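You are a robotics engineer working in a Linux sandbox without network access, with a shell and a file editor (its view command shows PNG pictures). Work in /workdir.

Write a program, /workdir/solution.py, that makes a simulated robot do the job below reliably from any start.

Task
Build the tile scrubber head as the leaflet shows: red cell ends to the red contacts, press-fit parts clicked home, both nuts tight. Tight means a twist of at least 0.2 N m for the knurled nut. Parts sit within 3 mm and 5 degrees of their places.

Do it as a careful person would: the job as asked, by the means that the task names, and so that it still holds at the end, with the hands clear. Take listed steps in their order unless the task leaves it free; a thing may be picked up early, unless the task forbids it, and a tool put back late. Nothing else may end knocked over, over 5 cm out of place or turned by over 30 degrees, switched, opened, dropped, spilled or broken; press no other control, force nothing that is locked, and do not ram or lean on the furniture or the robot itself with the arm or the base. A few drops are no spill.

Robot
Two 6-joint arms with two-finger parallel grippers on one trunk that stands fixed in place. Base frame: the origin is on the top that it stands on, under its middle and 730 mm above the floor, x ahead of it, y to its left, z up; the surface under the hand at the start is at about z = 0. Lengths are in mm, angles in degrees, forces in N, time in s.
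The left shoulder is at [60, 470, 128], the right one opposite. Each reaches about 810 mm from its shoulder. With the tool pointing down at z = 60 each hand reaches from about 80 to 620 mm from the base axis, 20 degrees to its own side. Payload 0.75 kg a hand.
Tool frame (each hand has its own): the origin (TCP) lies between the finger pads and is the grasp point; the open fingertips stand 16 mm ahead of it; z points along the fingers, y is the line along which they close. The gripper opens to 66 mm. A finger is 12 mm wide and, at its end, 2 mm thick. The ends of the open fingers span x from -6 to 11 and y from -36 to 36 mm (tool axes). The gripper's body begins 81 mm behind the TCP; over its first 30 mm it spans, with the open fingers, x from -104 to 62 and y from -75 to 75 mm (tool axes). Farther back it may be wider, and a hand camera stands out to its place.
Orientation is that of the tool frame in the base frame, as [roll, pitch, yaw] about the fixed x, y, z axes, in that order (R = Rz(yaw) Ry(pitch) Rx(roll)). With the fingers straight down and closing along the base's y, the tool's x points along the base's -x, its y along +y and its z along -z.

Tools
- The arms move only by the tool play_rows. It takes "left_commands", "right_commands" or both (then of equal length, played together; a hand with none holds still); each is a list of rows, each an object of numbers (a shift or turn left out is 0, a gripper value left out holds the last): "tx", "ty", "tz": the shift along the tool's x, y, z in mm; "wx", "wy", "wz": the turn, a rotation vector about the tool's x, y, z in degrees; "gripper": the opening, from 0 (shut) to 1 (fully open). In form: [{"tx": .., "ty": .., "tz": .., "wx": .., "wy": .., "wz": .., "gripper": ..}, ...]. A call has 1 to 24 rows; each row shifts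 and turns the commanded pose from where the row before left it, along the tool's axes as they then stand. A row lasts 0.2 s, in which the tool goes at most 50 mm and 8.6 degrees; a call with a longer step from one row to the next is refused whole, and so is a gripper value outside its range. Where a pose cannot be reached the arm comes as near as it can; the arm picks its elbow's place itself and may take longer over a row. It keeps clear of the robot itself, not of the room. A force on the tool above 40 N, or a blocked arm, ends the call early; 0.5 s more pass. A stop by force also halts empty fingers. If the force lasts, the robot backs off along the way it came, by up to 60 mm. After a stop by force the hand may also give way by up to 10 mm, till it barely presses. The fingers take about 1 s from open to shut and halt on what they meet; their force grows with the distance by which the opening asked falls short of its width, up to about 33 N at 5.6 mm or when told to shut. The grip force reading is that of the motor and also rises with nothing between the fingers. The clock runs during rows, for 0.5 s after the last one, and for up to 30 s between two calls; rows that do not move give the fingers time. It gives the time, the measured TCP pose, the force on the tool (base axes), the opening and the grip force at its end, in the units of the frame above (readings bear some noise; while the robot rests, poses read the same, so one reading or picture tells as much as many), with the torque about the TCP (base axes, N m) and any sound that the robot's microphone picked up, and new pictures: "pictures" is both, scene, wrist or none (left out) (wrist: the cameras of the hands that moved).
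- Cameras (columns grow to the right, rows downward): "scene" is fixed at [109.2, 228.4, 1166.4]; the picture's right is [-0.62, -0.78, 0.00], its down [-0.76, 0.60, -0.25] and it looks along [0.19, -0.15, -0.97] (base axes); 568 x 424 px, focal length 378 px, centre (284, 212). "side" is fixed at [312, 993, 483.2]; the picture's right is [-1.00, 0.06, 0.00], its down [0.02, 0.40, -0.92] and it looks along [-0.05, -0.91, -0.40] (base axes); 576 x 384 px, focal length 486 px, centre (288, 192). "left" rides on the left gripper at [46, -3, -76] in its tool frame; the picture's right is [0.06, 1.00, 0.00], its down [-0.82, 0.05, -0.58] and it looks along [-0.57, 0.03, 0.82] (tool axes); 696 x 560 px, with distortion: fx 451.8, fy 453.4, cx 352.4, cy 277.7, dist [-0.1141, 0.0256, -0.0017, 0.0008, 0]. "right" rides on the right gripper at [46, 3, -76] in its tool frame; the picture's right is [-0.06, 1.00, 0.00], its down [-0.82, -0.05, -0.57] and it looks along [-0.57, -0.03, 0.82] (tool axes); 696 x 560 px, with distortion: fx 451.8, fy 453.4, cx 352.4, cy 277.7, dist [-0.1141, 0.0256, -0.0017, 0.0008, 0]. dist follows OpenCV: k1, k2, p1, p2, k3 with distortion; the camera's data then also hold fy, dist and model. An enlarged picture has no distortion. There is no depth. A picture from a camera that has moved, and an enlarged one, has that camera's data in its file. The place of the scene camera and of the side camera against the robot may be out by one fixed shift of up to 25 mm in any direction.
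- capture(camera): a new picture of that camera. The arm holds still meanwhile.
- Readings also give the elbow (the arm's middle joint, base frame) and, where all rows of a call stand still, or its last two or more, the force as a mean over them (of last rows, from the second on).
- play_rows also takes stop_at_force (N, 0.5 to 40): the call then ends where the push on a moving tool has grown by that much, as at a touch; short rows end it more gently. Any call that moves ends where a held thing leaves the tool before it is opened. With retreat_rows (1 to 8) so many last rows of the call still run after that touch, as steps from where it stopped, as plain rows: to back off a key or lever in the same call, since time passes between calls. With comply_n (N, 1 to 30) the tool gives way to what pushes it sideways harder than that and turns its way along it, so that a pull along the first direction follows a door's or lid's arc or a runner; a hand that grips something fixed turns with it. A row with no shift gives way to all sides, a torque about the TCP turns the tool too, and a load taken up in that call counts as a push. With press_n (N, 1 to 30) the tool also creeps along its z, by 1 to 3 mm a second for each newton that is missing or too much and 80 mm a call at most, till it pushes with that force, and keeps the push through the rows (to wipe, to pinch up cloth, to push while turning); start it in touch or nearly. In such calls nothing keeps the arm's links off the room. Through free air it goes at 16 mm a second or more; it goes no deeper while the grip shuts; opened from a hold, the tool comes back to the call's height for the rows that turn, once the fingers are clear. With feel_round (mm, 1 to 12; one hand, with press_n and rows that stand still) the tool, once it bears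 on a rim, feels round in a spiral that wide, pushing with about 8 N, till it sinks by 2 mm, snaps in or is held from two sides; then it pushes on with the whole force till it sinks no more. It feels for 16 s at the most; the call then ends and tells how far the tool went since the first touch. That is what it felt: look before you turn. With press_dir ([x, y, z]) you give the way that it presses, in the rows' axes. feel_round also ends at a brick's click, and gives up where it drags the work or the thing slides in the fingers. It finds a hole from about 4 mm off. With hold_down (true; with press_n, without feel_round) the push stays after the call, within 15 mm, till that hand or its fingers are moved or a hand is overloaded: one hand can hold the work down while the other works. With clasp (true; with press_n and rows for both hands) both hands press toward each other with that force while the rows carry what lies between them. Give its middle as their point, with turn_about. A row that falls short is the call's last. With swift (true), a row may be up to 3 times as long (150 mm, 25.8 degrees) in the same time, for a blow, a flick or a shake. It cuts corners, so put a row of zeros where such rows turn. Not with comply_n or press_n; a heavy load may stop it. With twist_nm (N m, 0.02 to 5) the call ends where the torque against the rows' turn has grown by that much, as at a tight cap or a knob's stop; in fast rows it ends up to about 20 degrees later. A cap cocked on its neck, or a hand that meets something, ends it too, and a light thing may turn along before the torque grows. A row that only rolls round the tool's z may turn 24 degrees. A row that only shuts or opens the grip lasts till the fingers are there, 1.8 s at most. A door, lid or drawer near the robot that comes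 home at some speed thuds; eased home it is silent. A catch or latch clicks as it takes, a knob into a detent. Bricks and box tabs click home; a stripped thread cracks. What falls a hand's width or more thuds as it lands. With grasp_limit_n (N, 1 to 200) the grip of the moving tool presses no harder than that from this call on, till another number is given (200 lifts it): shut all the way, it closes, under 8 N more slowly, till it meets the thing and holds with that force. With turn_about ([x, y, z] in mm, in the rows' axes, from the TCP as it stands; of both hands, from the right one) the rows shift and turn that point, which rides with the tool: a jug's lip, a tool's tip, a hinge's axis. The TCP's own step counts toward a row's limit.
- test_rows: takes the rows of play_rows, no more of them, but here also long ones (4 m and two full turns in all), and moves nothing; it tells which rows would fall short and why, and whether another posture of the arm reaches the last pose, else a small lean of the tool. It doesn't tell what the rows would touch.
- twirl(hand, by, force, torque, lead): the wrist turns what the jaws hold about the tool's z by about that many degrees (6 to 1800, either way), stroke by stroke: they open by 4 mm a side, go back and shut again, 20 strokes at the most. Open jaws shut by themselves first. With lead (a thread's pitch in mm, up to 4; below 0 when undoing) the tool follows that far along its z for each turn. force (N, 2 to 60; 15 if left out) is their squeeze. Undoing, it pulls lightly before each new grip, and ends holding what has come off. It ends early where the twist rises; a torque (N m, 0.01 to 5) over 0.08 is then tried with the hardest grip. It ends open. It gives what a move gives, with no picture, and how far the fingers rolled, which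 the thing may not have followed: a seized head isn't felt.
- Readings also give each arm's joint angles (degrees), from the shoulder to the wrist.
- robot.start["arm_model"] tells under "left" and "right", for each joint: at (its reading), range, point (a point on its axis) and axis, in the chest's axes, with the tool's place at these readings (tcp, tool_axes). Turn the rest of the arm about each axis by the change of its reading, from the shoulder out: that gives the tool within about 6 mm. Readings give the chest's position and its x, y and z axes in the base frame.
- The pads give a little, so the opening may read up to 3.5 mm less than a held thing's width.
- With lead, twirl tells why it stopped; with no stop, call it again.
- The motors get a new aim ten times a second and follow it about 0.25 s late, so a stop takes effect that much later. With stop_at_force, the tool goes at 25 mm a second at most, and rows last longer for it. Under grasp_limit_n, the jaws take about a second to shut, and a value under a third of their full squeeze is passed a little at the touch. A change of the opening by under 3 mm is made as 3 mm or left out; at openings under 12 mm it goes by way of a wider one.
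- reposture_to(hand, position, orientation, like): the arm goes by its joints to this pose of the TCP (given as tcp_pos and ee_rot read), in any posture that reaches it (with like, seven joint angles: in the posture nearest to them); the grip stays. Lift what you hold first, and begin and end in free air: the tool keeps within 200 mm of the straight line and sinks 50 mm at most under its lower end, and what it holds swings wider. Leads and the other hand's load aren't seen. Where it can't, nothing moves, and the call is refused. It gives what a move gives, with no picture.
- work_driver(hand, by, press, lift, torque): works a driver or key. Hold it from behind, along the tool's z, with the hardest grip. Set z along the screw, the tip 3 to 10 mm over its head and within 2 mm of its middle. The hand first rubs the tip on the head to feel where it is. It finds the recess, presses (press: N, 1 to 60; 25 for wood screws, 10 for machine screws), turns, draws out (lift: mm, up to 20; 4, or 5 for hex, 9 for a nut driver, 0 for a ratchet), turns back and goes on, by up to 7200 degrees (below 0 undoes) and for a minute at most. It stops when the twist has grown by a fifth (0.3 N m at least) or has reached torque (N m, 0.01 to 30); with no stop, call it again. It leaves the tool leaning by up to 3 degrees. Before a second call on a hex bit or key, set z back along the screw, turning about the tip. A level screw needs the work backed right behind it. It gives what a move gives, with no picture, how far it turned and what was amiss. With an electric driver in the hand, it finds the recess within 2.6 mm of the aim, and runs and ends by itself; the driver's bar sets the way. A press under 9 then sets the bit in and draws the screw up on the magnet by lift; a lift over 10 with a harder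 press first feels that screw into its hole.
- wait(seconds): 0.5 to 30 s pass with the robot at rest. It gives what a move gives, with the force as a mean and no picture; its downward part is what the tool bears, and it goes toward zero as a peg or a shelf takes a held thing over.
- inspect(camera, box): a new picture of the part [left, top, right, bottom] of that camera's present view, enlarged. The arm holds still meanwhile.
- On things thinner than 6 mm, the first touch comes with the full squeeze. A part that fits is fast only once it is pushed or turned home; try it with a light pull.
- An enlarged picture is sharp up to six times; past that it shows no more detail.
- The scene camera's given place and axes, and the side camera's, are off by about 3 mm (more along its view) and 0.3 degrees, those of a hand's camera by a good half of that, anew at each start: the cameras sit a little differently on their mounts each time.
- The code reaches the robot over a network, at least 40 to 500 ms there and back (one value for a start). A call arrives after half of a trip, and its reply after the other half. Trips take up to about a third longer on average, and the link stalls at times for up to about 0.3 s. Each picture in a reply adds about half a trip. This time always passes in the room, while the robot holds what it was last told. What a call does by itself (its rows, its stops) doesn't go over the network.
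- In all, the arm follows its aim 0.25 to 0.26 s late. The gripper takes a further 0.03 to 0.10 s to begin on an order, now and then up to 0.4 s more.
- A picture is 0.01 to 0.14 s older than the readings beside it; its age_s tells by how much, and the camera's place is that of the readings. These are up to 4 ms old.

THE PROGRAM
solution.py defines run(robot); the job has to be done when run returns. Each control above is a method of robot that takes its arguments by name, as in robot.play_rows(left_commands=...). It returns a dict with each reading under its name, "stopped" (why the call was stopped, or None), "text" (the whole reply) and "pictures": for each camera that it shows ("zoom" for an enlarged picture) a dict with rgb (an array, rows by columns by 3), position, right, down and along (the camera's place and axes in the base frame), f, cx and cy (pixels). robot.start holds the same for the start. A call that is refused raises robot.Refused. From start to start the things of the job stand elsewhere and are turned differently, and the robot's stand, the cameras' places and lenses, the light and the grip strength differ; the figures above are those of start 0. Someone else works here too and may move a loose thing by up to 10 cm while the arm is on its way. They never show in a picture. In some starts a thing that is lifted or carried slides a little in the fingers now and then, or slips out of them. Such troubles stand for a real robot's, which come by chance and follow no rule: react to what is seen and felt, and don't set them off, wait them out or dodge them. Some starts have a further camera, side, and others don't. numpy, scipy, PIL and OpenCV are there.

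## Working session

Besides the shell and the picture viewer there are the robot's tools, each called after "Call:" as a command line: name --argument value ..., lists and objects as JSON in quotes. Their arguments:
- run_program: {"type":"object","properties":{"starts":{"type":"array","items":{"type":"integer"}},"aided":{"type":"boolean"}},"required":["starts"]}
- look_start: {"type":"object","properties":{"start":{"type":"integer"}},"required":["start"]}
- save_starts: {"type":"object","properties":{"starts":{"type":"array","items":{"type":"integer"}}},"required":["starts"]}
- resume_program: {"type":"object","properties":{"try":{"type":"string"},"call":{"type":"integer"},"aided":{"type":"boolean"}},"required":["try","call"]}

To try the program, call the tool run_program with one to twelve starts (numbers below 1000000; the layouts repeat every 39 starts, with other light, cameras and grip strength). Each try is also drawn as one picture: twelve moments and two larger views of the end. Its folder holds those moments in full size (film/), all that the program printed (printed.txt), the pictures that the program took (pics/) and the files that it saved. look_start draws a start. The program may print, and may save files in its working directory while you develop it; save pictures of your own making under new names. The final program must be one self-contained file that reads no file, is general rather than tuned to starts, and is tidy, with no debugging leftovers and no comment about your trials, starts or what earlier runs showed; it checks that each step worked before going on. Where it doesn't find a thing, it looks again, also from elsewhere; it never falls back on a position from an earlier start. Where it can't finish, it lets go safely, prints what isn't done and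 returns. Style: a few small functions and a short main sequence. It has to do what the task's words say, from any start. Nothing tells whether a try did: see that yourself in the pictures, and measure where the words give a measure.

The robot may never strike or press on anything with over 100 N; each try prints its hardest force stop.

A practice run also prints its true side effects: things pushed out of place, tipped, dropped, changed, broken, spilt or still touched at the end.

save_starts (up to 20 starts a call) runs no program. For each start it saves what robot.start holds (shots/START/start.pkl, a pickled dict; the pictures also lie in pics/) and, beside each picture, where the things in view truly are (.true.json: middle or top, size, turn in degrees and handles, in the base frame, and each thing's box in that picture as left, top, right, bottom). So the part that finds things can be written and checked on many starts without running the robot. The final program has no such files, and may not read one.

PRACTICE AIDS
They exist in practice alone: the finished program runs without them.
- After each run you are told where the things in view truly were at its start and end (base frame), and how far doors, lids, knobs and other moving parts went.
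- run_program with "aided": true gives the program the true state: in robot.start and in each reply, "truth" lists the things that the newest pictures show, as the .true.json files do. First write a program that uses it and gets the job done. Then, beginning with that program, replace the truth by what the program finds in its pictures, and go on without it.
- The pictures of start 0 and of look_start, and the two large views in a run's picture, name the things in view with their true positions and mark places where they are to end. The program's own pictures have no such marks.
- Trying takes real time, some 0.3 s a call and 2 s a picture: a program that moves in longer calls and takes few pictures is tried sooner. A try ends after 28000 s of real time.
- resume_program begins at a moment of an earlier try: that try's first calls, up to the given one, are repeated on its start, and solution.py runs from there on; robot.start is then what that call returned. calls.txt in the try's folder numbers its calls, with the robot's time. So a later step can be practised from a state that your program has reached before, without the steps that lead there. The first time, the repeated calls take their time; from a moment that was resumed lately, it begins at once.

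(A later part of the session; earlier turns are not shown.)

Call:
run_program --starts '[0]' --aided true

```text
start 0: the program ran to its end; ended at 101 s after 72 calls; force stops 2, the hardest at 40 N; side effects: none; picture: runs/004_start0/film.png
truly, at the start (base frame, mm): sole plate middle [266.0, 377.0, 29.0], turned 83.0 degrees; idler gear middle [455.0, 340.0, 25.0], turned -90.0 degrees; drive gear middle [458.0, 180.0, 42.0], turned -90.0 degrees; driving disc middle [325.0, -210.0, 25.0], turned -90.0 degrees; brush ring middle [475.0, -210.0, 32.0], turned -90.0 degrees; idler gear middle [533.0, 254.0, 25.0], turned 176.0 degrees; drive gear middle [458.0, 263.0, 42.0], turned -90.0 degrees; driving disc middle [231.0, -373.0, 24.0], turned -7.0 degrees; brush ring middle [513.0, -366.0, 32.0], turned 145.0 degrees; motor middle [531.0, 352.0, 31.0], turned -170.0 degrees; pinion middle [507.0, 436.0, 25.0], turned -136.0 degrees; control module middle [536.0, 1.0, 30.0], turned 92.0 degrees; fuse middle [506.0, 177.0, 24.0], turned -62.0 degrees; battery cell middle [272.0, 65.0, 30.0], turned -90.0 degrees; knurled nut middle [393.0, 439.0, 24.0], turned 100.0 degrees; brush lock middle [376.0, 193.0, 25.0], turned -137.0 degrees
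truly, at the end (base frame, mm): sole plate middle [266.0, 377.0, 29.0], turned 83.0 degrees; idler gear middle [455.0, 340.0, 25.0], turned -90.0 degrees; drive gear middle [458.0, 180.0, 42.0], turned -90.0 degrees; driving disc middle [325.0, -210.0, 25.0], turned -90.0 degrees; brush ring middle [475.0, -210.0, 32.0], turned -90.0 degrees; idler gear middle [533.0, 254.0, 25.0], turned 176.0 degrees; drive gear middle [458.0, 263.0, 42.0], turned -90.0 degrees; driving disc middle [231.0, -373.0, 24.0], turned -7.0 degrees; brush ring middle [513.0, -366.0, 32.0], turned 145.0 degrees; motor middle [531.0, 352.0, 31.0], turned -170.0 degrees; pinion middle [507.0, 436.0, 25.0], turned -136.0 degrees; control module middle [536.0, 1.0, 30.0], turned 92.0 degrees; fuse middle [506.0, 177.0, 24.0], turned -62.0 degrees; battery cell middle [272.0, 65.0, 30.0], turned -90.0 degrees; knurled nut middle [393.0, 439.0, 24.0], turned 100.0 degrees; brush lock middle [376.0, 193.0, 25.0], turned -137.0 degrees
1.9] w 65.9 None
 left t64.8 cmd [400.   0. 150.] err [-24.2  43.5 -15.9] [  -8.15   -0.7  -103.93] F [15.5, -16.2, 2.7] w 65.9 None
 left t67.6 cmd [400.   0. 150.] err [-24.2  44.4   0.8] [  -8.19   -3.41 -103.95] F [-14.9, 19.2, -7.7] w 65.9 None
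 left t70.1 cmd [400.   0. 150.] err [-24.1  45.    1.4] [  -7.87   -3.2  -104.01] F [-15.9, 18.0, -7.5] w 65.9 None
 left t71.6 cmd [250. 330. 260.] err [ 195.8 -271.5  -94. ] [ -7.14   1.9  -31.36] F [-11.3, 9.8, -3.1] w 65.9 None
 right t74.5 cmd [400.   0. 200.] err [-18.3 -41.4   6.2] [-0.3  0.3 -0.1] F [-8.5, -11.3, -3.0] w 65.9 None
 right t76.3 cmd [400.   0. 130.] err [-19.9 -39.7  13.6] [ 0.7 -0.4  0. ] F [-16.6, -22.3, -5.7] w 65.9 None
 right t77.5 cmd [400.  50. 110.] err [-19.2 -68.3  22.3] [ 0.3 -0.1  0.1] F [-18.6, -26.9, -7.3] w 65.9 None
 right t79.4 cmd [400. -50. 110.] err [-19.2 -65.8   7.2] [-0.9   1.   -0.09] F [13.6, 16.0, 2.2] w 65.9 None
 right t81.0 cmd [370.   0. 110.] err [-18.1 -69.3  20. ] [ 0.3 -0.1 -0.1] F [-12.9, -18.1, -5.1] w 65.9 None
 right t82.8 cmd [430.   0. 110.] err [-19.2 -66.6  20.6] [ 0.2 -0.  -0.1] F [-18.0, -19.4, -6.1] w 65.9 None
 right t85.3 cmd [400.   0. 110.] err [-12.2 -69.9   4.7] [-1.04  0.8  -2.5 ] F [18.6, 17.9, 2.5] w 65.9 None
 right t87.4 cmd [400.   0. 110.] err [ 15.9 -94.4   4.6] [ -1.82  -0.49 -20.09] F [2.3, 1.6, 0.2] w 65.9 stopped in row 7 (right hand): the arm was blocked (hand on the other arm); the commanded pose is now the measured one
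 right t89.9 cmd [400.   0. 110.] err [ 20.9 -98.    4.2] [ -1.62  -0.68 -17.7 ] F [5.3, 5.5, 1.1] w 65.9 None
 right t91.9 cmd [400.   0. 150.] err [ 15.3 -97.2 -24.4] [6.93 4.65 8.7 ] F [20.7, 24.2, 6.3] w 65.9 stopped in row 6 (right hand): the force on the tool passed its limit at 40 N (the readings are from after the stop) (hand on the other arm); the commanded pose is now the measured one
 right t93.5 cmd [400.   0. 150.] err [  7.6 -93.2 -18.5] [10.04 -0.07 85.93] F [13.9, 15.4, 4.7] w 65.9 stopped in row 4 (right hand): the force on the tool passed its limit at 40 N (the readings are from after the stop) (hand on the other arm); the commanded pose is now the measured one
 right t95.7 cmd [400.   0. 150.] err [  4.2 -91.8 -25.3] [10.11  1.37 86.59] F [15.2, 13.0, 2.5] w 65.9 None
 right t98.4 cmd [400.   0. 150.] err [  3.9 -94.5 -10.9] [ 9.9  -0.62 86.53] F [-14.8, -14.1, -4.8] w 65.9 None
 right t101.0 cmd [400.   0. 150.] err [  3.4 -93.8 -10.9] [10.03 -0.63 86.74] F [-7.0, -7.3, -1.6] w 65.9 None
```

```bash
cd /workdir; d=$(ls -d runs/* | tail -1); ls $d; cut -c1-200 $d/printed.txt
```

```text
calls.txt
film
film.png
log.pkl
pics
printed.txt
solution.py
['Refused', 'start']
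zero left t0.9 cmd [329.3 131.5 239.8] err [-0.3 -0.5  0.1] [-0.1  0.1  0. ] F [-2.6, 4.2, -3.3] w 65.9 None
time: 0.9
left_tcp_pos: [329.0, 131.0, 239.9]
left_ee_rot: [179.6, -0.5, 179.9]
left_contact_force: [-2.6, 4.2, -3.3]
left_mean force: [-3.37, 3.61, -3.92]
left_moment: [-0.26, -0.3, 0.01]
left_gripper_width: 65.9
left_finger_force: 0.0
left_joint angles: [51.5, 15.5, 0.0, 67.1, 0.2, 98.0, 51.4]
left_elbow: [146.2, 362.1, 401.1]
right_tcp_pos: [318.7, -155.6, 239.7]
right_ee_rot: [-179.3, -0.4, -180.0]
right_contact_force: [-3.7, -3.3, -3.2]
right_mean force: [-2.78, -3.32, -2.62]
right_moment: [0.19, -0.14, -0.01]
right_gripper_width: 65.9
right_finger_force: 0.0
right_joint angles: [50.6, 10.1, 0.0, 74.9, -0.1, 95.8, 50.5]
right_elbow: [130.1, -384.1, 413.0]
left joints allow a turn about the tool's z of: [220.0, -120.0]
chest position: [0.2, -0.1, 128.1]
chest axes: [[1.0, 0.0, 0.0], [0.0, 1.0, 0.0], [0.0, 0.0, 1.0]]
zero left t1.8 cmd [329.3 131.5 239.8] err [-0.2 -0.5  0.2] [-0.1  0.1  0. ] F [-3.2, 2.9, -4.3] w 65.9 None
 right t3.6 cmd [ 250. -330.  260.] err [ 0.1  2.6 -1.5] [ 0.5 -0.3  0.2] F [7.5, 6.1, 5.6] w 65.9 None
 left t5.2 cmd [400.   0. 200.] err [-22.   42.1  16.1] [-0.  -0.1 -0.3] F [-5.7, 6.7, -1.0] w 65.9 None
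zero left t6.2 cmd [400.   0. 200.] err [-22.   42.   16.2] [-0.  -0.1 -0.3] F [-3.4, 6.0, -0.5] w 65.9 None
zero left t7.2 cmd [400.   0. 200.] err [-22.   42.   16.2] [-0.  -0.1 -0.3] F [-2.9, 6.0, -0.1] w 65.9 None
zero left t8.2 cmd [400.   0. 200.] err [-22.   41.9  16.2] [-0.  -0.1 -0.3] F [-3.5, 3.7, 0.9] w 65.9 None
 left t9.6 cmd [400.   0. 130.] err [-21.4  40.5  -3.1] [ 1.9   1.3  -0.22] F [19.4, -25.5, 4.4] w 65.9 None
step0 left t10.7 cmd [401.   0. 130.] err [-22.5  40.6  -2.9] [ 1.8   1.2  -0.22] F [5.4, -8.0, -2.0] w 65.9 None
step0 left t11.6 cmd [402.   0. 130.] err [-23.6  40.5  -2.6] [ 1.7   1.1  -0.22] F [4.7, -4.0, -3.2] w 65.9 None
step0 left t12.5 cmd [403.   0. 130.] err [-24.   40.   -1.1] [ 1.5   1.   -0.21] F [-5.2, 7.5, -8.0] w 65.9 None
step0 left t13.5 cmd [404.   0. 130.] err [-24.   40.2   0.5] [ 1.4   0.9  -0.11] F [-7.4, 8.3, -7.9] w 65.9 None
step0 left t14.6 cmd [405.   0. 130.] err [-23.9  40.2   3.3] [ 1.2   0.7  -0.11] F [-8.6, 9.8, -8.4] w 65.9 None
step0 left t15.6 cmd [406.   0. 130.] err [-24.8  40.2   3.7] [ 1.1   0.7  -0.11] F [-3.0, 3.9, -4.7] w 65.9 None
step0 left t16.5 cmd [405.   0. 130.] err [-23.7  40.3   3.7] [ 1.1   0.7  -0.11] F [-3.0, 2.6, -4.2] w 65.9 None
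step0 left t17.5 cmd [404.   0. 130.] err [-22.7  40.2   3.9] [ 1.1   0.7  -0.11] F [7.7, -9.9, 2.0] w 65.9 None
step0 left t18.4 cmd [403.   0. 130.] err [-21.9  40.5   2.9] [ 1.2   0.7  -0.11] F [14.5, -19.8, 6.2] w 65.9 None
step0 left t19.4 cmd [402.   0. 130.] err [-21.1  40.6   1.9] [ 1.3   0.8  -0.11] F [15.8, -19.9, 5.7] w 65.9 None
step0 left t20.4 cmd [401.   0. 130.] err [-21.   40.2   1.6] [ 1.3   0.8  -0.21] F [15.0, -20.2, 5.8] w 65.9 None
step0 left t21.3 cmd [400.   0. 130.] err [-21.4  40.3   0.2] [ 1.5   1.   -0.21] F [18.0, -22.7, 5.2] w 65.9 None
step1 left t22.3 cmd [400.   1. 130.] err [-22.1  39.6  -1.8] [ 1.7   1.1  -0.22] F [18.5, -25.1, 5.3] w 65.9 None
step1 left t23.2 cmd [400.   2. 130.] err [-22.6  39.3  -3.1] [ 1.8   1.1  -0.22] F [18.4, -24.8, 4.6] w 65.9 None
step1 left t24.2 cmd [400.   3. 130.] err [-23.1  39.2  -3.4] [ 1.8   1.2  -0.22] F [18.7, -25.4, 6.7] w 65.9 None
step1 left t25.2 cmd [400.   4. 130.] err [-23.2  38.4  -3.6] [ 1.8   1.2  -0.22] F [18.5, -24.9, 4.9] w 65.9 None
step1 left t26.1 cmd [400.   5. 130.] err [-23.8  38.8  -2.6] [ 1.8   1.2  -0.12] F [16.5, -25.1, 4.5] w 65.9 None
step1 left t27.1 cmd [400.   6. 130.] err [-23.8  38.5  -2.7] [ 1.8   1.2  -0.12] F [17.9, -24.7, 4.2] w 65.9 None
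step1 left t28.1 cmd [400.   5. 130.] err [-23.2  40.4  -2.7] [ 1.6   1.1  -0.12] F [2.9, -4.3, -4.2] w 65.9 None
step1 left t29.1 cmd [400.   4. 130.] err [-23.1  41.3  -2.3] [ 1.6   1.1  -0.12] F [3.7, -5.2, -2.9] w 65.9 None
step1 left t30.0 cmd [400.   3. 130.] err [-22.1  41.3  -0.3] [ 1.3   0.9  -0.11] F [-5.4, 7.8, -8.0] w 65.9 None
step1 left t31.0 cmd [400.   2. 130.] err [-22.1  42.1   0.9] [ 1.2   0.8  -0.11] F [-7.0, 9.4, -8.0] w 65.9 None
step1 left t32.0 cmd [400.   1. 130.] err [-21.8  43.    2.9] [ 1.1   0.8  -0.11] F [-8.0, 10.2, -7.0] w 65.9 None
step1 left t32.9 cmd [400.   0. 130.] err [-22.3  42.8   4.8] [ 0.9  0.6 -0.2] F [-7.5, 12.5, -8.1] w 65.9 None
step2 left t33.9 cmd [400.   0. 131.] err [-22.2  42.4   6. ] [ 0.8  0.5 -0.2] F [-10.4, 13.5, -8.3] w 65.9 None
step2 left t34.8 cmd [400.   0. 132.] err [-21.8  41.8   7.6] [ 0.6  0.4 -0.2] F [-10.2, 14.9, -7.4] w 65.9 None
step2 left t35.8 cmd [400.   0. 133.] err [-22.1  42.2   7.6] [ 0.7  0.5 -0.2] F [-10.4, 14.1, -8.4] w 65.9 None
step2 left t36.9 cmd [400.   0. 134.] err [-22.   41.6   9.4] [ 0.5  0.4 -0.2] F [-7.7, 10.2, -5.6] w 65.9 None
step2 left t37.9 cmd [400.   0. 135.] err [-22.1  41.7   8.6] [ 0.6  0.4 -0.2] F [-9.5, 11.5, -6.5] w 65.9 None
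step2 left t38.9 cmd [400.   0. 136.] err [-22.   41.6  10.2] [ 0.5  0.3 -0.2] F [-12.2, 15.8, -7.9] w 65.9 None
step2 left t39.8 cmd [400.   0. 135.] err [-22.   41.5  11.3] [ 0.5  0.3 -0.2] F [-2.3, 3.5, -1.6] w 65.9 None
step2 left t40.8 cmd [400.   0. 134.] err [-21.5  41.   12. ] [ 0.4  0.2 -0.2] F [7.7, -9.4, 6.0] w 65.9 None
step2 left t41.7 cmd [400.   0. 133.] err [-22.   41.3  10. ] [ 0.5  0.3 -0.2] F [9.3, -13.0, 7.0] w 65.9 None
step2 left t42.7 cmd [400.   0. 132.] err [-21.9  41.2  10.6] [ 0.4  0.3 -0.2] F [5.7, -8.1, 4.8] w 65.9 None
step2 left t43.7 cmd [400.   0. 131.] err [-21.7  41.1  11.4] [ 0.5  0.3 -0.2] F [6.1, -7.3, 4.1] w 65.9 None
step2 left t44.7 cmd [400.   0. 130.] err [-21.4  40.6  12.3] [ 0.3  0.2 -0.2] F [8.0, -10.2, 5.5] w 65.9 None
 left t46.3 cmd [400.  50. 110.] err [-21.9  39.8   0.2] [ 1.4   1.2  -0.01] F [15.8, -19.3, 2.1] w 65.9 None
 left t48.4 cmd [400. -50. 110.] err [-22.9  43.6  16.6] [-0.   0.  -0.1] F [-5.2, 11.8, -0.9] w 65.9 None
 left t50.2 cmd [370.   0. 110.] err [-21.6  39.9  -1.3] [ 1.6   1.1  -0.02] F [14.9, -21.9, 2.7] w 65.9 None
 left t51.9 cmd [430.   0. 110.] err [-22.5  41.1  16.6] [0. 0. 0.] F [-18.5, 21.7, -7.4] w 65.9 None
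 left t54.4 cmd [400.   0. 110.] err [-21.1  41.2  -2.3] [1.41 1.14 0.4 ] F [17.4, -23.5, 3.5] w 65.9 None
 left t56.9 cmd [400.   0. 110.] err [-22.9  41.6  -1.9] [1.7  1.2  0.12] F [7.4, -11.4, -0.7] w 65.9 None
 left t59.4 cmd [400.   0. 110.] err [-22.1  41.3  -2.3] [1.55 0.85 0.31] F [11.6, -15.4, 0.0] w 65.9 None
 left t61.2 cmd [400.   0. 150.] err [-21.6  42.9   2.2] [ -6.99   2.79 -16.37] F [-7.1, 11.4, -1.7] w 65.9 None
 left t62.5 cmd [400.   0. 150.] err [-23.1  43.8   2.3] [  -7.6    -3.35 -104.03] F [-1.2, 2.6, 1.9] w 65.9 None
 left t64.8 cmd [400.   0. 150.] err [-24.2  43.5 -15.9] [  -8.15   -0.7  -103.93] F [15.5, -16.2, 2.7] w 65.9 None
 left t67.6 cmd [400.   0. 150.] err [-24.2  44.4   0.8] [  -8.19   -3.41 -103.95] F [-14.9, 19.2, -7.7] w 65.9 None
 left t70.1 cmd [400.   0. 150.] err [-24.1  45.    1.4] [  -7.87   -3.2  -104.01] F [-15.9, 18.0, -7.5] w 65.9 None
 left t71.6 cmd [250. 330. 260.] err [ 195.8 -271.5  -94. ] [ -7.14   1.9  -31.36] F [-11.3, 9.8, -3.1] w 65.9 None
 right t74.5 cmd [400.   0. 200.] err [-18.3 -41.4   6.2] [-0.3  0.3 -0.1] F [-8.5, -11.3, -3.0] w 65.9 None
 right t76.3 cmd [400.   0. 130.] err [-19.9 -39.7  13.6] [ 0.7 -0.4  0. ] F [-16.6, -22.3, -5.7] w 65.9 None
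 right t77.5 cmd [400.  50. 110.] err [-19.2 -68.3  22.3] [ 0.3 -0.1  0.1] F [-18.6, -26.9, -7.3] w 65.9 None
 right t79.4 cmd [400. -50. 110.] err [-19.2 -65.8   7.2] [-0.9   1.   -0.09] F [13.6, 16.0, 2.2] w 65.9 None
 right t81.0 cmd [370.   0. 110.] err [-18.1 -69.3  20. ] [ 0.3 -0.1 -0.1] F [-12.9, -18.1, -5.1] w 65.9 None
 right t82.8 cmd [430.   0. 110.] err [-19.2 -66.6  20.6] [ 0.2 -0.  -0.1] F [-18.0, -19.4, -6.1] w 65.9 None
 right t85.3 cmd [400.   0. 110.] err [-12.2 -69.9   4.7] [-1.04  0.8  -2.5 ] F [18.6, 17.9, 2.5] w 65.9 None
 right t87.4 cmd [400.   0. 110.] err [ 15.9 -94.4   4.6] [ -1.82  -0.49 -20.09] F [2.3, 1.6, 0.2] w 65.9 stopped in row 7 (right hand): the arm was blocked (hand on the other arm); the commanded pose
 right t89.9 cmd [400.   0. 110.] err [ 20.9 -98.    4.2] [ -1.62  -0.68 -17.7 ] F [5.3, 5.5, 1.1] w 65.9 None
 right t91.9 cmd [400.   0. 150.] err [ 15.3 -97.2 -24.4] [6.93 4.65 8.7 ] F [20.7, 24.2, 6.3] w 65.9 stopped in row 6 (right hand): the force on the tool passed its limit at 40 N (the readings are fr
 right t93.5 cmd [400.   0. 150.] err [  7.6 -93.2 -18.5] [10.04 -0.07 85.93] F [13.9, 15.4, 4.7] w 65.9 stopped in row 4 (right hand): the force on the tool passed its limit at 40 N (the readings are
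 right t95.7 cmd [400.   0. 150.] err [  4.2 -91.8 -25.3] [10.11  1.37 86.59] F [15.2, 13.0, 2.5] w 65.9 None
 right t98.4 cmd [400.   0. 150.] err [  3.9 -94.5 -10.9] [ 9.9  -0.62 86.53] F [-14.8, -14.1, -4.8] w 65.9 None
 right t101.0 cmd [400.   0. 150.] err [  3.4 -93.8 -10.9] [10.03 -0.63 86.74] F [-7.0, -7.3, -1.6] w 65.9 None
```

```bash
cd /workdir; python3 - <<'E'
import pickle,cv2,numpy as np
L=pickle.load(open('runs/004_start0/log.pkl','rb'))
ims=[]
for h,c,r in L:
    for k,p in r['pictures'].items():
        if k in('left','right'): ims.append(p['rgb'][:,:,::-1])
print(len(ims))
sel=[ims[i] for i in (1,3,5,6,7,8)]
cv2.imwrite('tmp/a.png',np.vstack([np.hstack(sel[:3]),np.hstack(sel[3:6])]))
for h,c,r in L[3:4]: print(r['text'][-900:]); print(list(r.keys()))
E
ls -la --time-style=full-iso runs/004_start0/pics | awk '{print $7,$9}' | grep png | head -12
```

```text
28
time: 5.2
left_tcp_pos: [378.0, 42.1, 216.1]
left_ee_rot: [-180.0, 0.1, 179.7]
left_contact_force: [-5.7, 6.7, -1.0]
left_moment: [-0.33, -0.13, -0.07]
left_gripper_width: 65.9
left_finger_force: 0.1
left_joint angles: [53.4, 49.2, 0.0, 13.6, -0.1, 117.1, 53.1]
left_elbow: [219.1, 256.0, 279.0]
left hand out of reach, approached as far as the arm can: row 3 (row 3: the arm is stretched; short by 10.0 mm and 0.0 degrees)
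right_tcp_pos: [249.6, -328.5, 258.0]
right_ee_rot: [179.6, 0.1, 180.0]
right_contact_force: [8.0, 6.9, 5.0]
right_moment: [0.12, -0.28, 0.02]
right_gripper_width: 65.9
right_finger_force: 0.1
right_joint angles: [36.5, -23.1, 0.0, 107.3, 0.3, 95.6, 36.5]
right_elbow: [9.1, -507.0, 427.1]
left joints allow a turn about the tool's z of: [220.0, -120.0]
chest position: [0.2, -0.1, 128.1]
chest axes: [[1.0, 0.0, 0.0], [0.0, 1.0, 0.0], [0.0, 0.0, 1.0]]
['stopped', 'text', 'time', 'left_tcp_pos', 'left_ee_rot', 'left_contact_force', 'left_moment', 'left_gripper_width', 'left_finger_force', 'left_joint angles', 'left_elbow', 'left hand out of reach, approached as far as the arm can', 'right_tcp_pos', 'right_ee_rot', 'right_contact_force', 'right_moment', 'right_gripper_width', 'right_finger_force', 'right_joint angles', 'right_elbow', "left joints allow a turn about the tool's z of", 'chest position', 'chest axes', 'truth', 'pictures']
00:00:00.000000000 000_left.png
00:00:00.000000000 000_right.png
00:00:00.000000000 000_scene.png
00:00:00.000000000 000_side.png
00:00:00.000000000 004_left.png
00:00:00.000000000 009_left.png
00:00:00.000000000 052_left.png
00:00:00.000000000 054_left.png
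00:00:00.000000000 055_left.png
00:00:00.000000000 056_left.png
00:00:00.000000000 058_left.png
00:00:00.000000000 059_left.png
```

View /workdir/tmp/a.png

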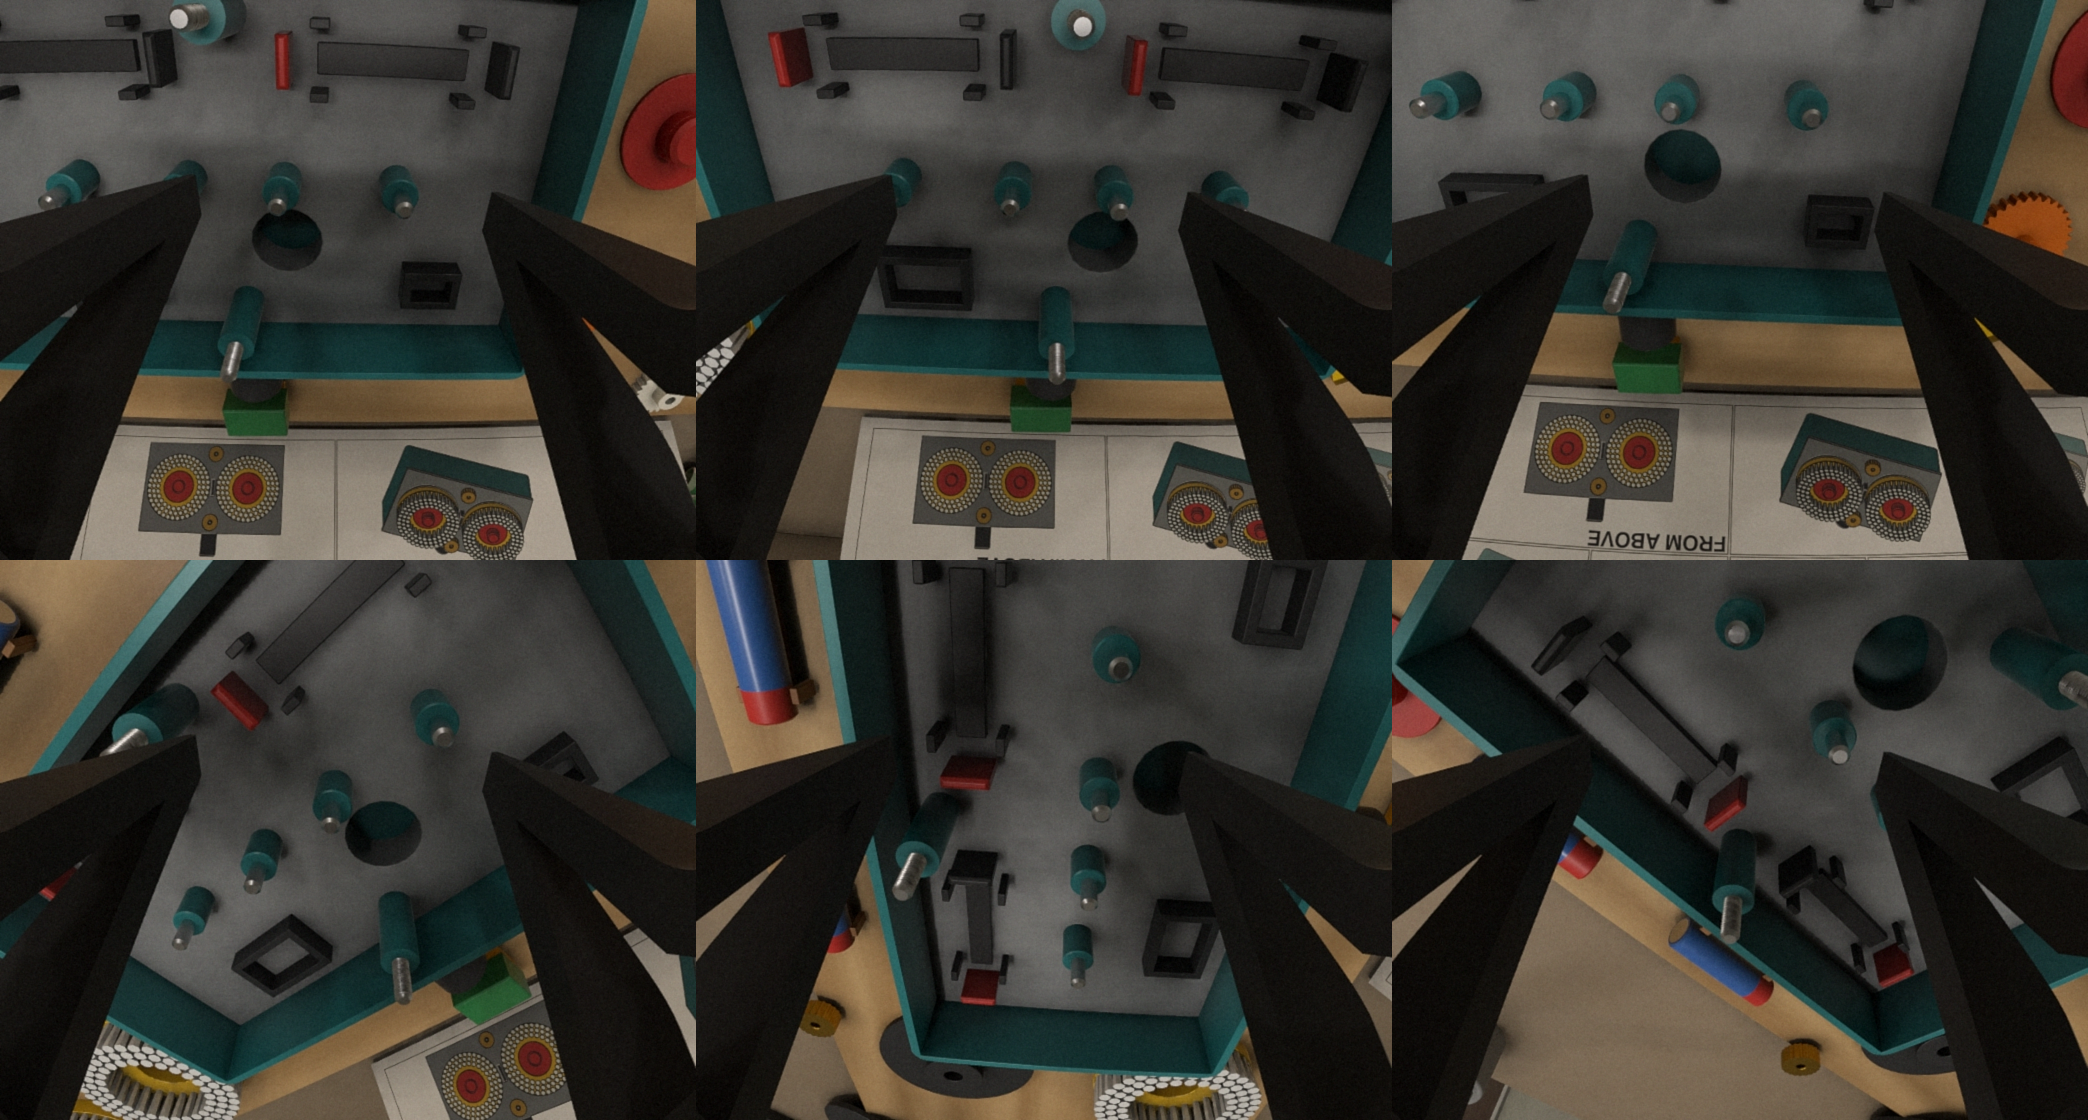

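```bash
cd /workdir; cat > dev/base1.py <<'E'
import numpy as np, pickle, cv2, math, time
from scipy.spatial.transform import Rotation as Rot
np.set_printoptions(precision=2,suppress=True,linewidth=200)
LOG=[]
def rx(a): return Rot.from_euler('x',a,degrees=True).as_matrix()
def ry(a): return Rot.from_euler('y',a,degrees=True).as_matrix()
def rz(a): return Rot.from_euler('z',a,degrees=True).as_matrix()
def tf(R=np.eye(3),p=(0,0,0)):
    T=np.eye(4);T[:3,:3]=R;T[:3,3]=p;return T
SG={'left':-1,'right':1}
def shoulder(h): return np.array([60,-470.*SG[h],128.])
def fk(h,q):
    s=SG[h];R=rz(s*q[0])@ry(q[1]);p=shoulder(h)+R@[60,0,300];R=R@ry(q[2]);p=p+R@[0,0,300]
    R=R@rz(s*q[3])@ry(q[4])@rz(s*q[5]);return tf(R,p+R@[0,0,200])
def ik(h,T):
    s=SG[h];w=T[:3,3]-200*T[:3,2]-shoulder(h);a=math.hypot(60,300);d=np.linalg.norm(w)
    q0=s*math.degrees(math.atan2(w[1],w[0]))
    c=(d*d-a*a-300*300)/(2*a*300)
    if c>1: return None
    bend=math.acos(c);off=math.atan2(60,300)
    q1=math.degrees(math.atan2(math.hypot(w[0],w[1]),w[2])-math.atan2(300*math.sin(bend),a+300*c)-off);q2=math.degrees(bend+off)
    M=(rz(s*q0)@ry(q1+q2)).T@T[:3,:3]
    e=Rot.from_matrix(M).as_euler('ZYZ',degrees=True)
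    return np.array([q0,q1,q2,s*e[0],e[1],s*e[2]])
def pose(r,h): return tf(Rot.from_euler('xyz',r[h+'_ee_rot'],degrees=True).as_matrix(),r[h+'_tcp_pos'])
def mk(h,p,tilt=0,spin=0):
    d=np.array(p)-shoulder(h);az=math.degrees(math.atan2(d[1],d[0]))
    return tf(rz(az)@ry(180-tilt)@rz(spin),p)
def rows_between(A,B,step=40,ang=8,nmin=1):
    rv=Rot.from_matrix(A[:3,:3].T@B[:3,:3]).as_rotvec(degrees=True)
    d=B[:3,3]-A[:3,3]
    n=max(nmin,int(np.ceil(max(np.linalg.norm(d)/step,np.linalg.norm(rv)/ang))))
    rows=[];R=A[:3,:3]
    for i in range(n):
        t=R.T@d/n; w=rv/n
        rows.append(dict(tx=t[0],ty=t[1],tz=t[2],wx=w[0],wy=w[1],wz=w[2])); R=R@Rot.from_rotvec(w,degrees=True).as_matrix()
    return rows
def timed(f,tag,cmd=None,**k):
    t=time.time();r=f(**k);LOG.append((tag,cmd,dict(r),time.time()-t));return r
class Arm:
    def __init__(s,robot,h):
        s.robot=robot;s.h=h;s.r=robot.start;s.cmd=pose(s.r,h)
    def play(s,rows,**k):
        s.r=timed(s.robot.play_rows,s.h,s.cmd.copy(),**{s.h+'_commands':rows},**k)
        if s.r['stopped'] or 'out of reach' in s.r['text']:
            print('!!',s.r['stopped'],[l for l in s.r['text'].split('\n') if 'reach' in l])
            if s.r['stopped']: s.cmd=pose(s.r,s.h)
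        return s.r
    def go(s,T,pictures='none',gripper=None,step=45,still=0,nmin=1,**k):
        assert ik(s.h,T) is not None
        rows=rows_between(s.cmd,T,step,nmin=nmin)+[{} for _ in range(still)]; s.cmd=T.copy()
        if gripper is not None: rows[0]['gripper']=gripper
        while len(rows)>24: s.play(rows[:24]); rows=rows[24:]
        if pictures!='none': k['pictures']=pictures
        return s.play(rows,**k)
def dump(name='log.pkl'):
    pickle.dump(LOG,open(name,'wb'))
E
python3 - <<'E'
exec(open('dev/base1.py').read())
d=pickle.load(open('shots/0/start.pkl','rb'))
for h in SG:
    q=np.delete(d['arm_model'][h]['at'],2);print(fk(h,q)[:3,3],d[h+'_tcp_pos'],ik(h,pose(d,h)),q)
    print(ik(h,mk(h,[400,0,150],25)),ik(h,mk(h,[230,-SG[h]*480,230],0)))
E
cat dev/base1.py > solution.py; cat >> solution.py <<'E'
def run(robot):
    t0=time.time()
    L=Arm(robot,'left');R=Arm(robot,'right')
    LOG.append(('start',None,dict(robot.start),0))
    def park(A): A.go(mk(A.h,[200,-SG[A.h]*600,260],0))
    def home(A): A.go(mk(A.h,[300,-SG[A.h]*250,240],5))
    for A in (L,R): home(A);park(A)
    timed(robot.capture,'scene',camera='scene')
    for box in ([100,60,300,210],[270,60,470,210],[100,190,300,340],[270,190,470,340]): timed(robot.inspect,'zoom',camera='scene',box=box)
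    for A in (L,R):
        s=-SG[A.h];home(A)
        for p,t,sp in [([380,s*20,200],25,0),([380,s*20,140],25,0),([400,-s*20,130],30,-50),([350,s*60,130],10,-90),([380,s*20,140],20,50),([330,s*80,130],0,0),([400,0,140],40,0),([380,s*20,140],25,0)]:
            A.go(mk(A.h,p,t,sp*s),'wrist')
        if A is L:
            timed(robot.inspect,'zoom',camera='left',box=[200,100,500,340])
            q0=ik(A.h,A.cmd)
            for k in (1,2,3,4,5,6,5,4,3,2,1,0,-1,-2):
                A.go(fk(A.h,q0+0.5*k*np.array([1,-1,1,1,1,1])))
        home(A);park(A)
    dump();print('total',time.time()-t0,t0%3600,time.time()%3600)
E
```

```text
[329.37 130.58 239.4 ] [329.3, 131.5, 239.8] [51.5  15.35 67.31  0.   97.99 51.39] [51.55 15.52 67.13  0.03 98.01 51.42]
[54.12 28.81 67.07  0.   59.13  0.  ] [ -3.37 -36.19 121.51   0.    94.67  -0.  ]
[ 318.83 -155.17  239.23] [318.8, -155.5, 239.6] [50.62 10.01 74.9  -0.14 95.88 50.5 ] [50.61 10.06 74.91 -0.07 95.82 50.53]
[54.12 28.81 67.07  0.   59.13  0.  ] [ -3.37 -36.19 121.51   0.    94.67  -0.  ]
```

Call:
run_program --starts '[0,1,2]'

```text
start 0: the program ran to its end; ended at 77 s after 46 calls; force stops 2, the hardest at 46 N; side effects: none; picture: runs/005_start0/film.png
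truly, at the start (base frame, mm): sole plate middle [266.0, 377.0, 29.0], turned 83.0 degrees; idler gear middle [455.0, 340.0, 25.0], turned -90.0 degrees; drive gear middle [458.0, 180.0, 42.0], turned -90.0 degrees; driving disc middle [325.0, -210.0, 25.0], turned -90.0 degrees; brush ring middle [475.0, -210.0, 32.0], turned -90.0 degrees; idler gear middle [533.0, 254.0, 25.0], turned 176.0 degrees; drive gear middle [458.0, 263.0, 42.0], turned -90.0 degrees; driving disc middle [231.0, -373.0, 24.0], turned -7.0 degrees; brush ring middle [513.0, -366.0, 32.0], turned 145.0 degrees; motor middle [531.0, 352.0, 31.0], turned -170.0 degrees; pinion middle [507.0, 436.0, 25.0], turned -136.0 degrees; control module middle [536.0, 1.0, 30.0], turned 92.0 degrees; fuse middle [506.0, 177.0, 24.0], turned -62.0 degrees; battery cell middle [272.0, 65.0, 30.0], turned -90.0 degrees; knurled nut middle [393.0, 439.0, 24.0], turned 100.0 degrees; brush lock middle [376.0, 193.0, 25.0], turned -137.0 degrees
truly, at the end (base frame, mm): sole plate middle [266.0, 377.0, 29.0], turned 83.0 degrees; idler gear middle [455.0, 340.0, 25.0], turned -90.0 degrees; drive gear middle [458.0, 180.0, 42.0], turned -90.0 degrees; driving disc middle [325.0, -210.0, 25.0], turned -90.0 degrees; brush ring middle [475.0, -210.0, 32.0], turned -90.0 degrees; idler gear middle [533.0, 254.0, 25.0], turned 176.0 degrees; drive gear middle [458.0, 263.0, 42.0], turned -90.0 degrees; driving disc middle [231.0, -373.0, 24.0], turned -7.0 degrees; brush ring middle [513.0, -366.0, 32.0], turned 145.0 degrees; motor middle [531.0, 352.0, 31.0], turned -170.0 degrees; pinion middle [507.0, 436.0, 25.0], turned -136.0 degrees; control module middle [536.0, 1.0, 30.0], turned 92.0 degrees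; fuse middle [506.0, 177.0, 24.0], turned -62.0 degrees; battery cell middle [272.0, 65.0, 30.0], turned -90.0 degrees; knurled nut middle [393.0, 439.0, 24.0], turned 100.0 degrees; brush lock middle [376.0, 193.0, 25.0], turned -137.0 degrees
!! stopped in row 11 (right hand): the force on the tool passed its limit at 44 N (the readings are from after the stop); the commanded pose is now the measured one []
!! stopped in row 11 (right hand): the force on the tool passed its limit at 46 N (the readings are from after the stop); the commanded pose is now the measured one []
total 257.644127368927 3564.4070568084717 222.0511884689331

start 1: the program ran to its end; ended at 69 s after 46 calls; force stops 2, the hardest at 58 N; side effects: none; picture: runs/005_start1/film.png
truly, at the start (base frame, mm): sole plate middle [266.0, 326.0, 29.0], turned 60.0 degrees; idler gear middle [455.0, 269.0, 25.0], turned -91.0 degrees; drive gear middle [458.0, 130.0, 42.0], turned -90.0 degrees; driving disc middle [352.0, -261.0, 25.0], turned -179.0 degrees; brush ring middle [475.0, -260.0, 32.0], turned -90.0 degrees; idler gear middle [430.0, 388.0, 25.0], turned 51.0 degrees; drive gear middle [458.0, 213.0, 42.0], turned -90.0 degrees; driving disc middle [242.0, -448.0, 25.0], turned 111.0 degrees; brush ring middle [499.0, -502.0, 30.0], turned 129.0 degrees; motor middle [525.0, 290.0, 40.0], turned -90.0 degrees; pinion middle [514.0, 380.0, 25.0], turned 48.0 degrees; control module middle [525.0, -115.0, 30.0], turned -90.0 degrees; fuse middle [531.0, -27.0, 24.0], turned -163.0 degrees; battery cell middle [272.0, 15.0, 30.0], turned -90.0 degrees; knurled nut middle [182.0, 96.0, 7.0], turned -171.0 degrees; brush lock middle [532.0, 135.0, 25.0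], turned -90.0 degrees
truly, at the end (base frame, mm): sole plate middle [266.0, 326.0, 29.0], turned 60.0 degrees; idler gear middle [455.0, 269.0, 25.0], turned -91.0 degrees; drive gear middle [458.0, 130.0, 42.0], turned -90.0 degrees; driving disc middle [352.0, -261.0, 25.0], turned -179.0 degrees; brush ring middle [475.0, -260.0, 32.0], turned -90.0 degrees; idler gear middle [430.0, 388.0, 25.0], turned 51.0 degrees; drive gear middle [458.0, 213.0, 42.0], turned -90.0 degrees; driving disc middle [242.0, -448.0, 25.0], turned 111.0 degrees; brush ring middle [499.0, -502.0, 30.0], turned 129.0 degrees; motor middle [525.0, 290.0, 40.0], turned -90.0 degrees; pinion middle [514.0, 380.0, 25.0], turned 48.0 degrees; control module middle [525.0, -115.0, 30.0], turned -90.0 degrees; fuse middle [531.0, -27.0, 24.0], turned -163.0 degrees; battery cell middle [272.0, 15.0, 30.0], turned -90.0 degrees; knurled nut middle [182.0, 96.0, 7.0], turned -171.0 degrees; brush lock middle [532.0, 135.0, 25.0], turned -90.0 degrees
!! stopped in row 11 (right hand): the force on the tool passed its limit at 58 N (the readings are from after the stop); the commanded pose is now the measured one []
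!! stopped in row 11 (right hand): the force on the tool passed its limit at 40 N (the readings are from after the stop); the commanded pose is now the measured one []
total 228.77922415733337 3563.6442506313324 192.42347884178162

start 2: the program ran to its end; ended at 72 s after 46 calls; force stops 2, the hardest at 48 N; side effects: none; picture: runs/005_start2/film.png
truly, at the start (base frame, mm): sole plate middle [335.0, 310.0, 29.0], turned -90.0 degrees; idler gear middle [223.0, 292.0, 17.0], turned 156.0 degrees; drive gear middle [458.0, 180.0, 42.0], turned -90.0 degrees; driving disc middle [325.0, -210.0, 25.0], turned -90.0 degrees; brush ring middle [475.0, -210.0, 32.0], turned -90.0 degrees; idler gear middle [456.0, 463.0, 19.0], turned -105.0 degrees; drive gear middle [468.0, 276.0, 42.0], turned 83.0 degrees; driving disc middle [325.0, -355.0, 25.0], turned -90.0 degrees; brush ring middle [486.0, -438.0, 32.0], turned -35.0 degrees; motor middle [514.0, 498.0, 14.0], turned 120.0 degrees; pinion middle [496.0, 387.0, 25.0], turned 20.0 degrees; control module middle [540.0, 19.0, 30.0], turned -8.0 degrees; fuse middle [321.0, 162.0, 24.0], turned -49.0 degrees; battery cell middle [272.0, 65.0, 30.0], turned -90.0 degrees; knurled nut middle [220.0, 48.0, 12.0], turned 89.0 degrees; brush lock middle [532.0, 185.0, 25.0], turned -90.0 degrees
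truly, at the end (base frame, mm): sole plate middle [335.0, 310.0, 29.0], turned -90.0 degrees; idler gear middle [223.0, 292.0, 17.0], turned 156.0 degrees; drive gear middle [458.0, 180.0, 42.0], turned -90.0 degrees; driving disc middle [325.0, -210.0, 25.0], turned -90.0 degrees; brush ring middle [475.0, -210.0, 32.0], turned -90.0 degrees; idler gear middle [456.0, 463.0, 19.0], turned -105.0 degrees; drive gear middle [468.0, 276.0, 42.0], turned 83.0 degrees; driving disc middle [325.0, -355.0, 25.0], turned -90.0 degrees; brush ring middle [486.0, -438.0, 32.0], turned -35.0 degrees; motor middle [514.0, 498.0, 14.0], turned 120.0 degrees; pinion middle [496.0, 387.0, 25.0], turned 20.0 degrees; control module middle [540.0, 19.0, 30.0], turned -8.0 degrees; fuse middle [321.0, 162.0, 24.0], turned -49.0 degrees; battery cell middle [272.0, 65.0, 30.0], turned -90.0 degrees; knurled nut middle [220.0, 48.0, 12.0], turned 89.0 degrees; brush lock middle [532.0, 185.0, 25.0], turned -90.0 degrees
!! stopped in row 11 (right hand): the force on the tool passed its limit at 48 N (the readings are from after the stop); the commanded pose is now the measured one []
!! stopped in row 11 (right hand): the force on the tool passed its limit at 44 N (the readings are from after the stop); the commanded pose is now the measured one []
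total 233.84463763237 3563.848829984665 197.69347143173218
```

```bash
cd /workdir; ls runs
```

```text
002_start1
003_start2
004_start0
005_start0
005_start1
005_start2
```

```bash
cd /workdir; cat > tmp/a.py <<'E'
exec(open('dev/base1.py').read())
for s in range(3):
    L=pickle.load(open(f'runs/005_start{s}/log.pkl','rb'))
    t0=0
    for h,c,r,dt in L:
        if r['stopped']: print(s,r['right_tcp_pos'],r['right_contact_force'],r['right_elbow'])
    if s==0:
        for h,c,r,dt in L[1:]:
            print(h,'%.1f/%.1f/%d'%(r['time']-t0,dt,len(r['pictures'])),end='; ');t0=r['time']
    if s==2:
        ims=[p['rgb'][:,:,::-1] for h,c,r,dt in L[1:] for k,p in r['pictures'].items() if h in('scene','zoom')]
        side=cv2.resize(L[0][2]['pictures']['side']['rgb'][:,:,::-1],(568,424))
        cv2.imwrite('tmp/a.png',np.vstack([np.hstack([ims[0],ims[1],ims[2]]),np.hstack([side,ims[3],ims[4]])]))
        cv2.imwrite('tmp/b.png',ims[5])
    print()
    for h,c,r,dt in L:
        if h=='left' and s<2: print(np.round(ik(h,c),1),ik(h,pose(r,h))-ik(h,c),pose(r,h)[:3,3]-c[:3,3])
E
python3 tmp/a.py
```

```text
0 [224.7, -514.7, 255.1] [0.5, 1.4, -0.1] [-63.0, -425.8, 405.1]
0 [226.0, -516.2, 256.2] [-1.5, -0.6, -0.7] [-61.9, -428.0, 405.0]
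left 2.0/5.7/0; left 3.1/9.5/0; right 2.0/5.4/0; right 2.8/6.2/0; Traceback (most recent call last):
  File "/workdir/tmp/a.py", line 9, in <module>
    print(h,'%.1f/%.1f/%d'%(r['time']-t0,dt,len(r['pictures'])),end='; ');t0=r['time']
                            ~^^^^^^^^
KeyError: 'time'
```

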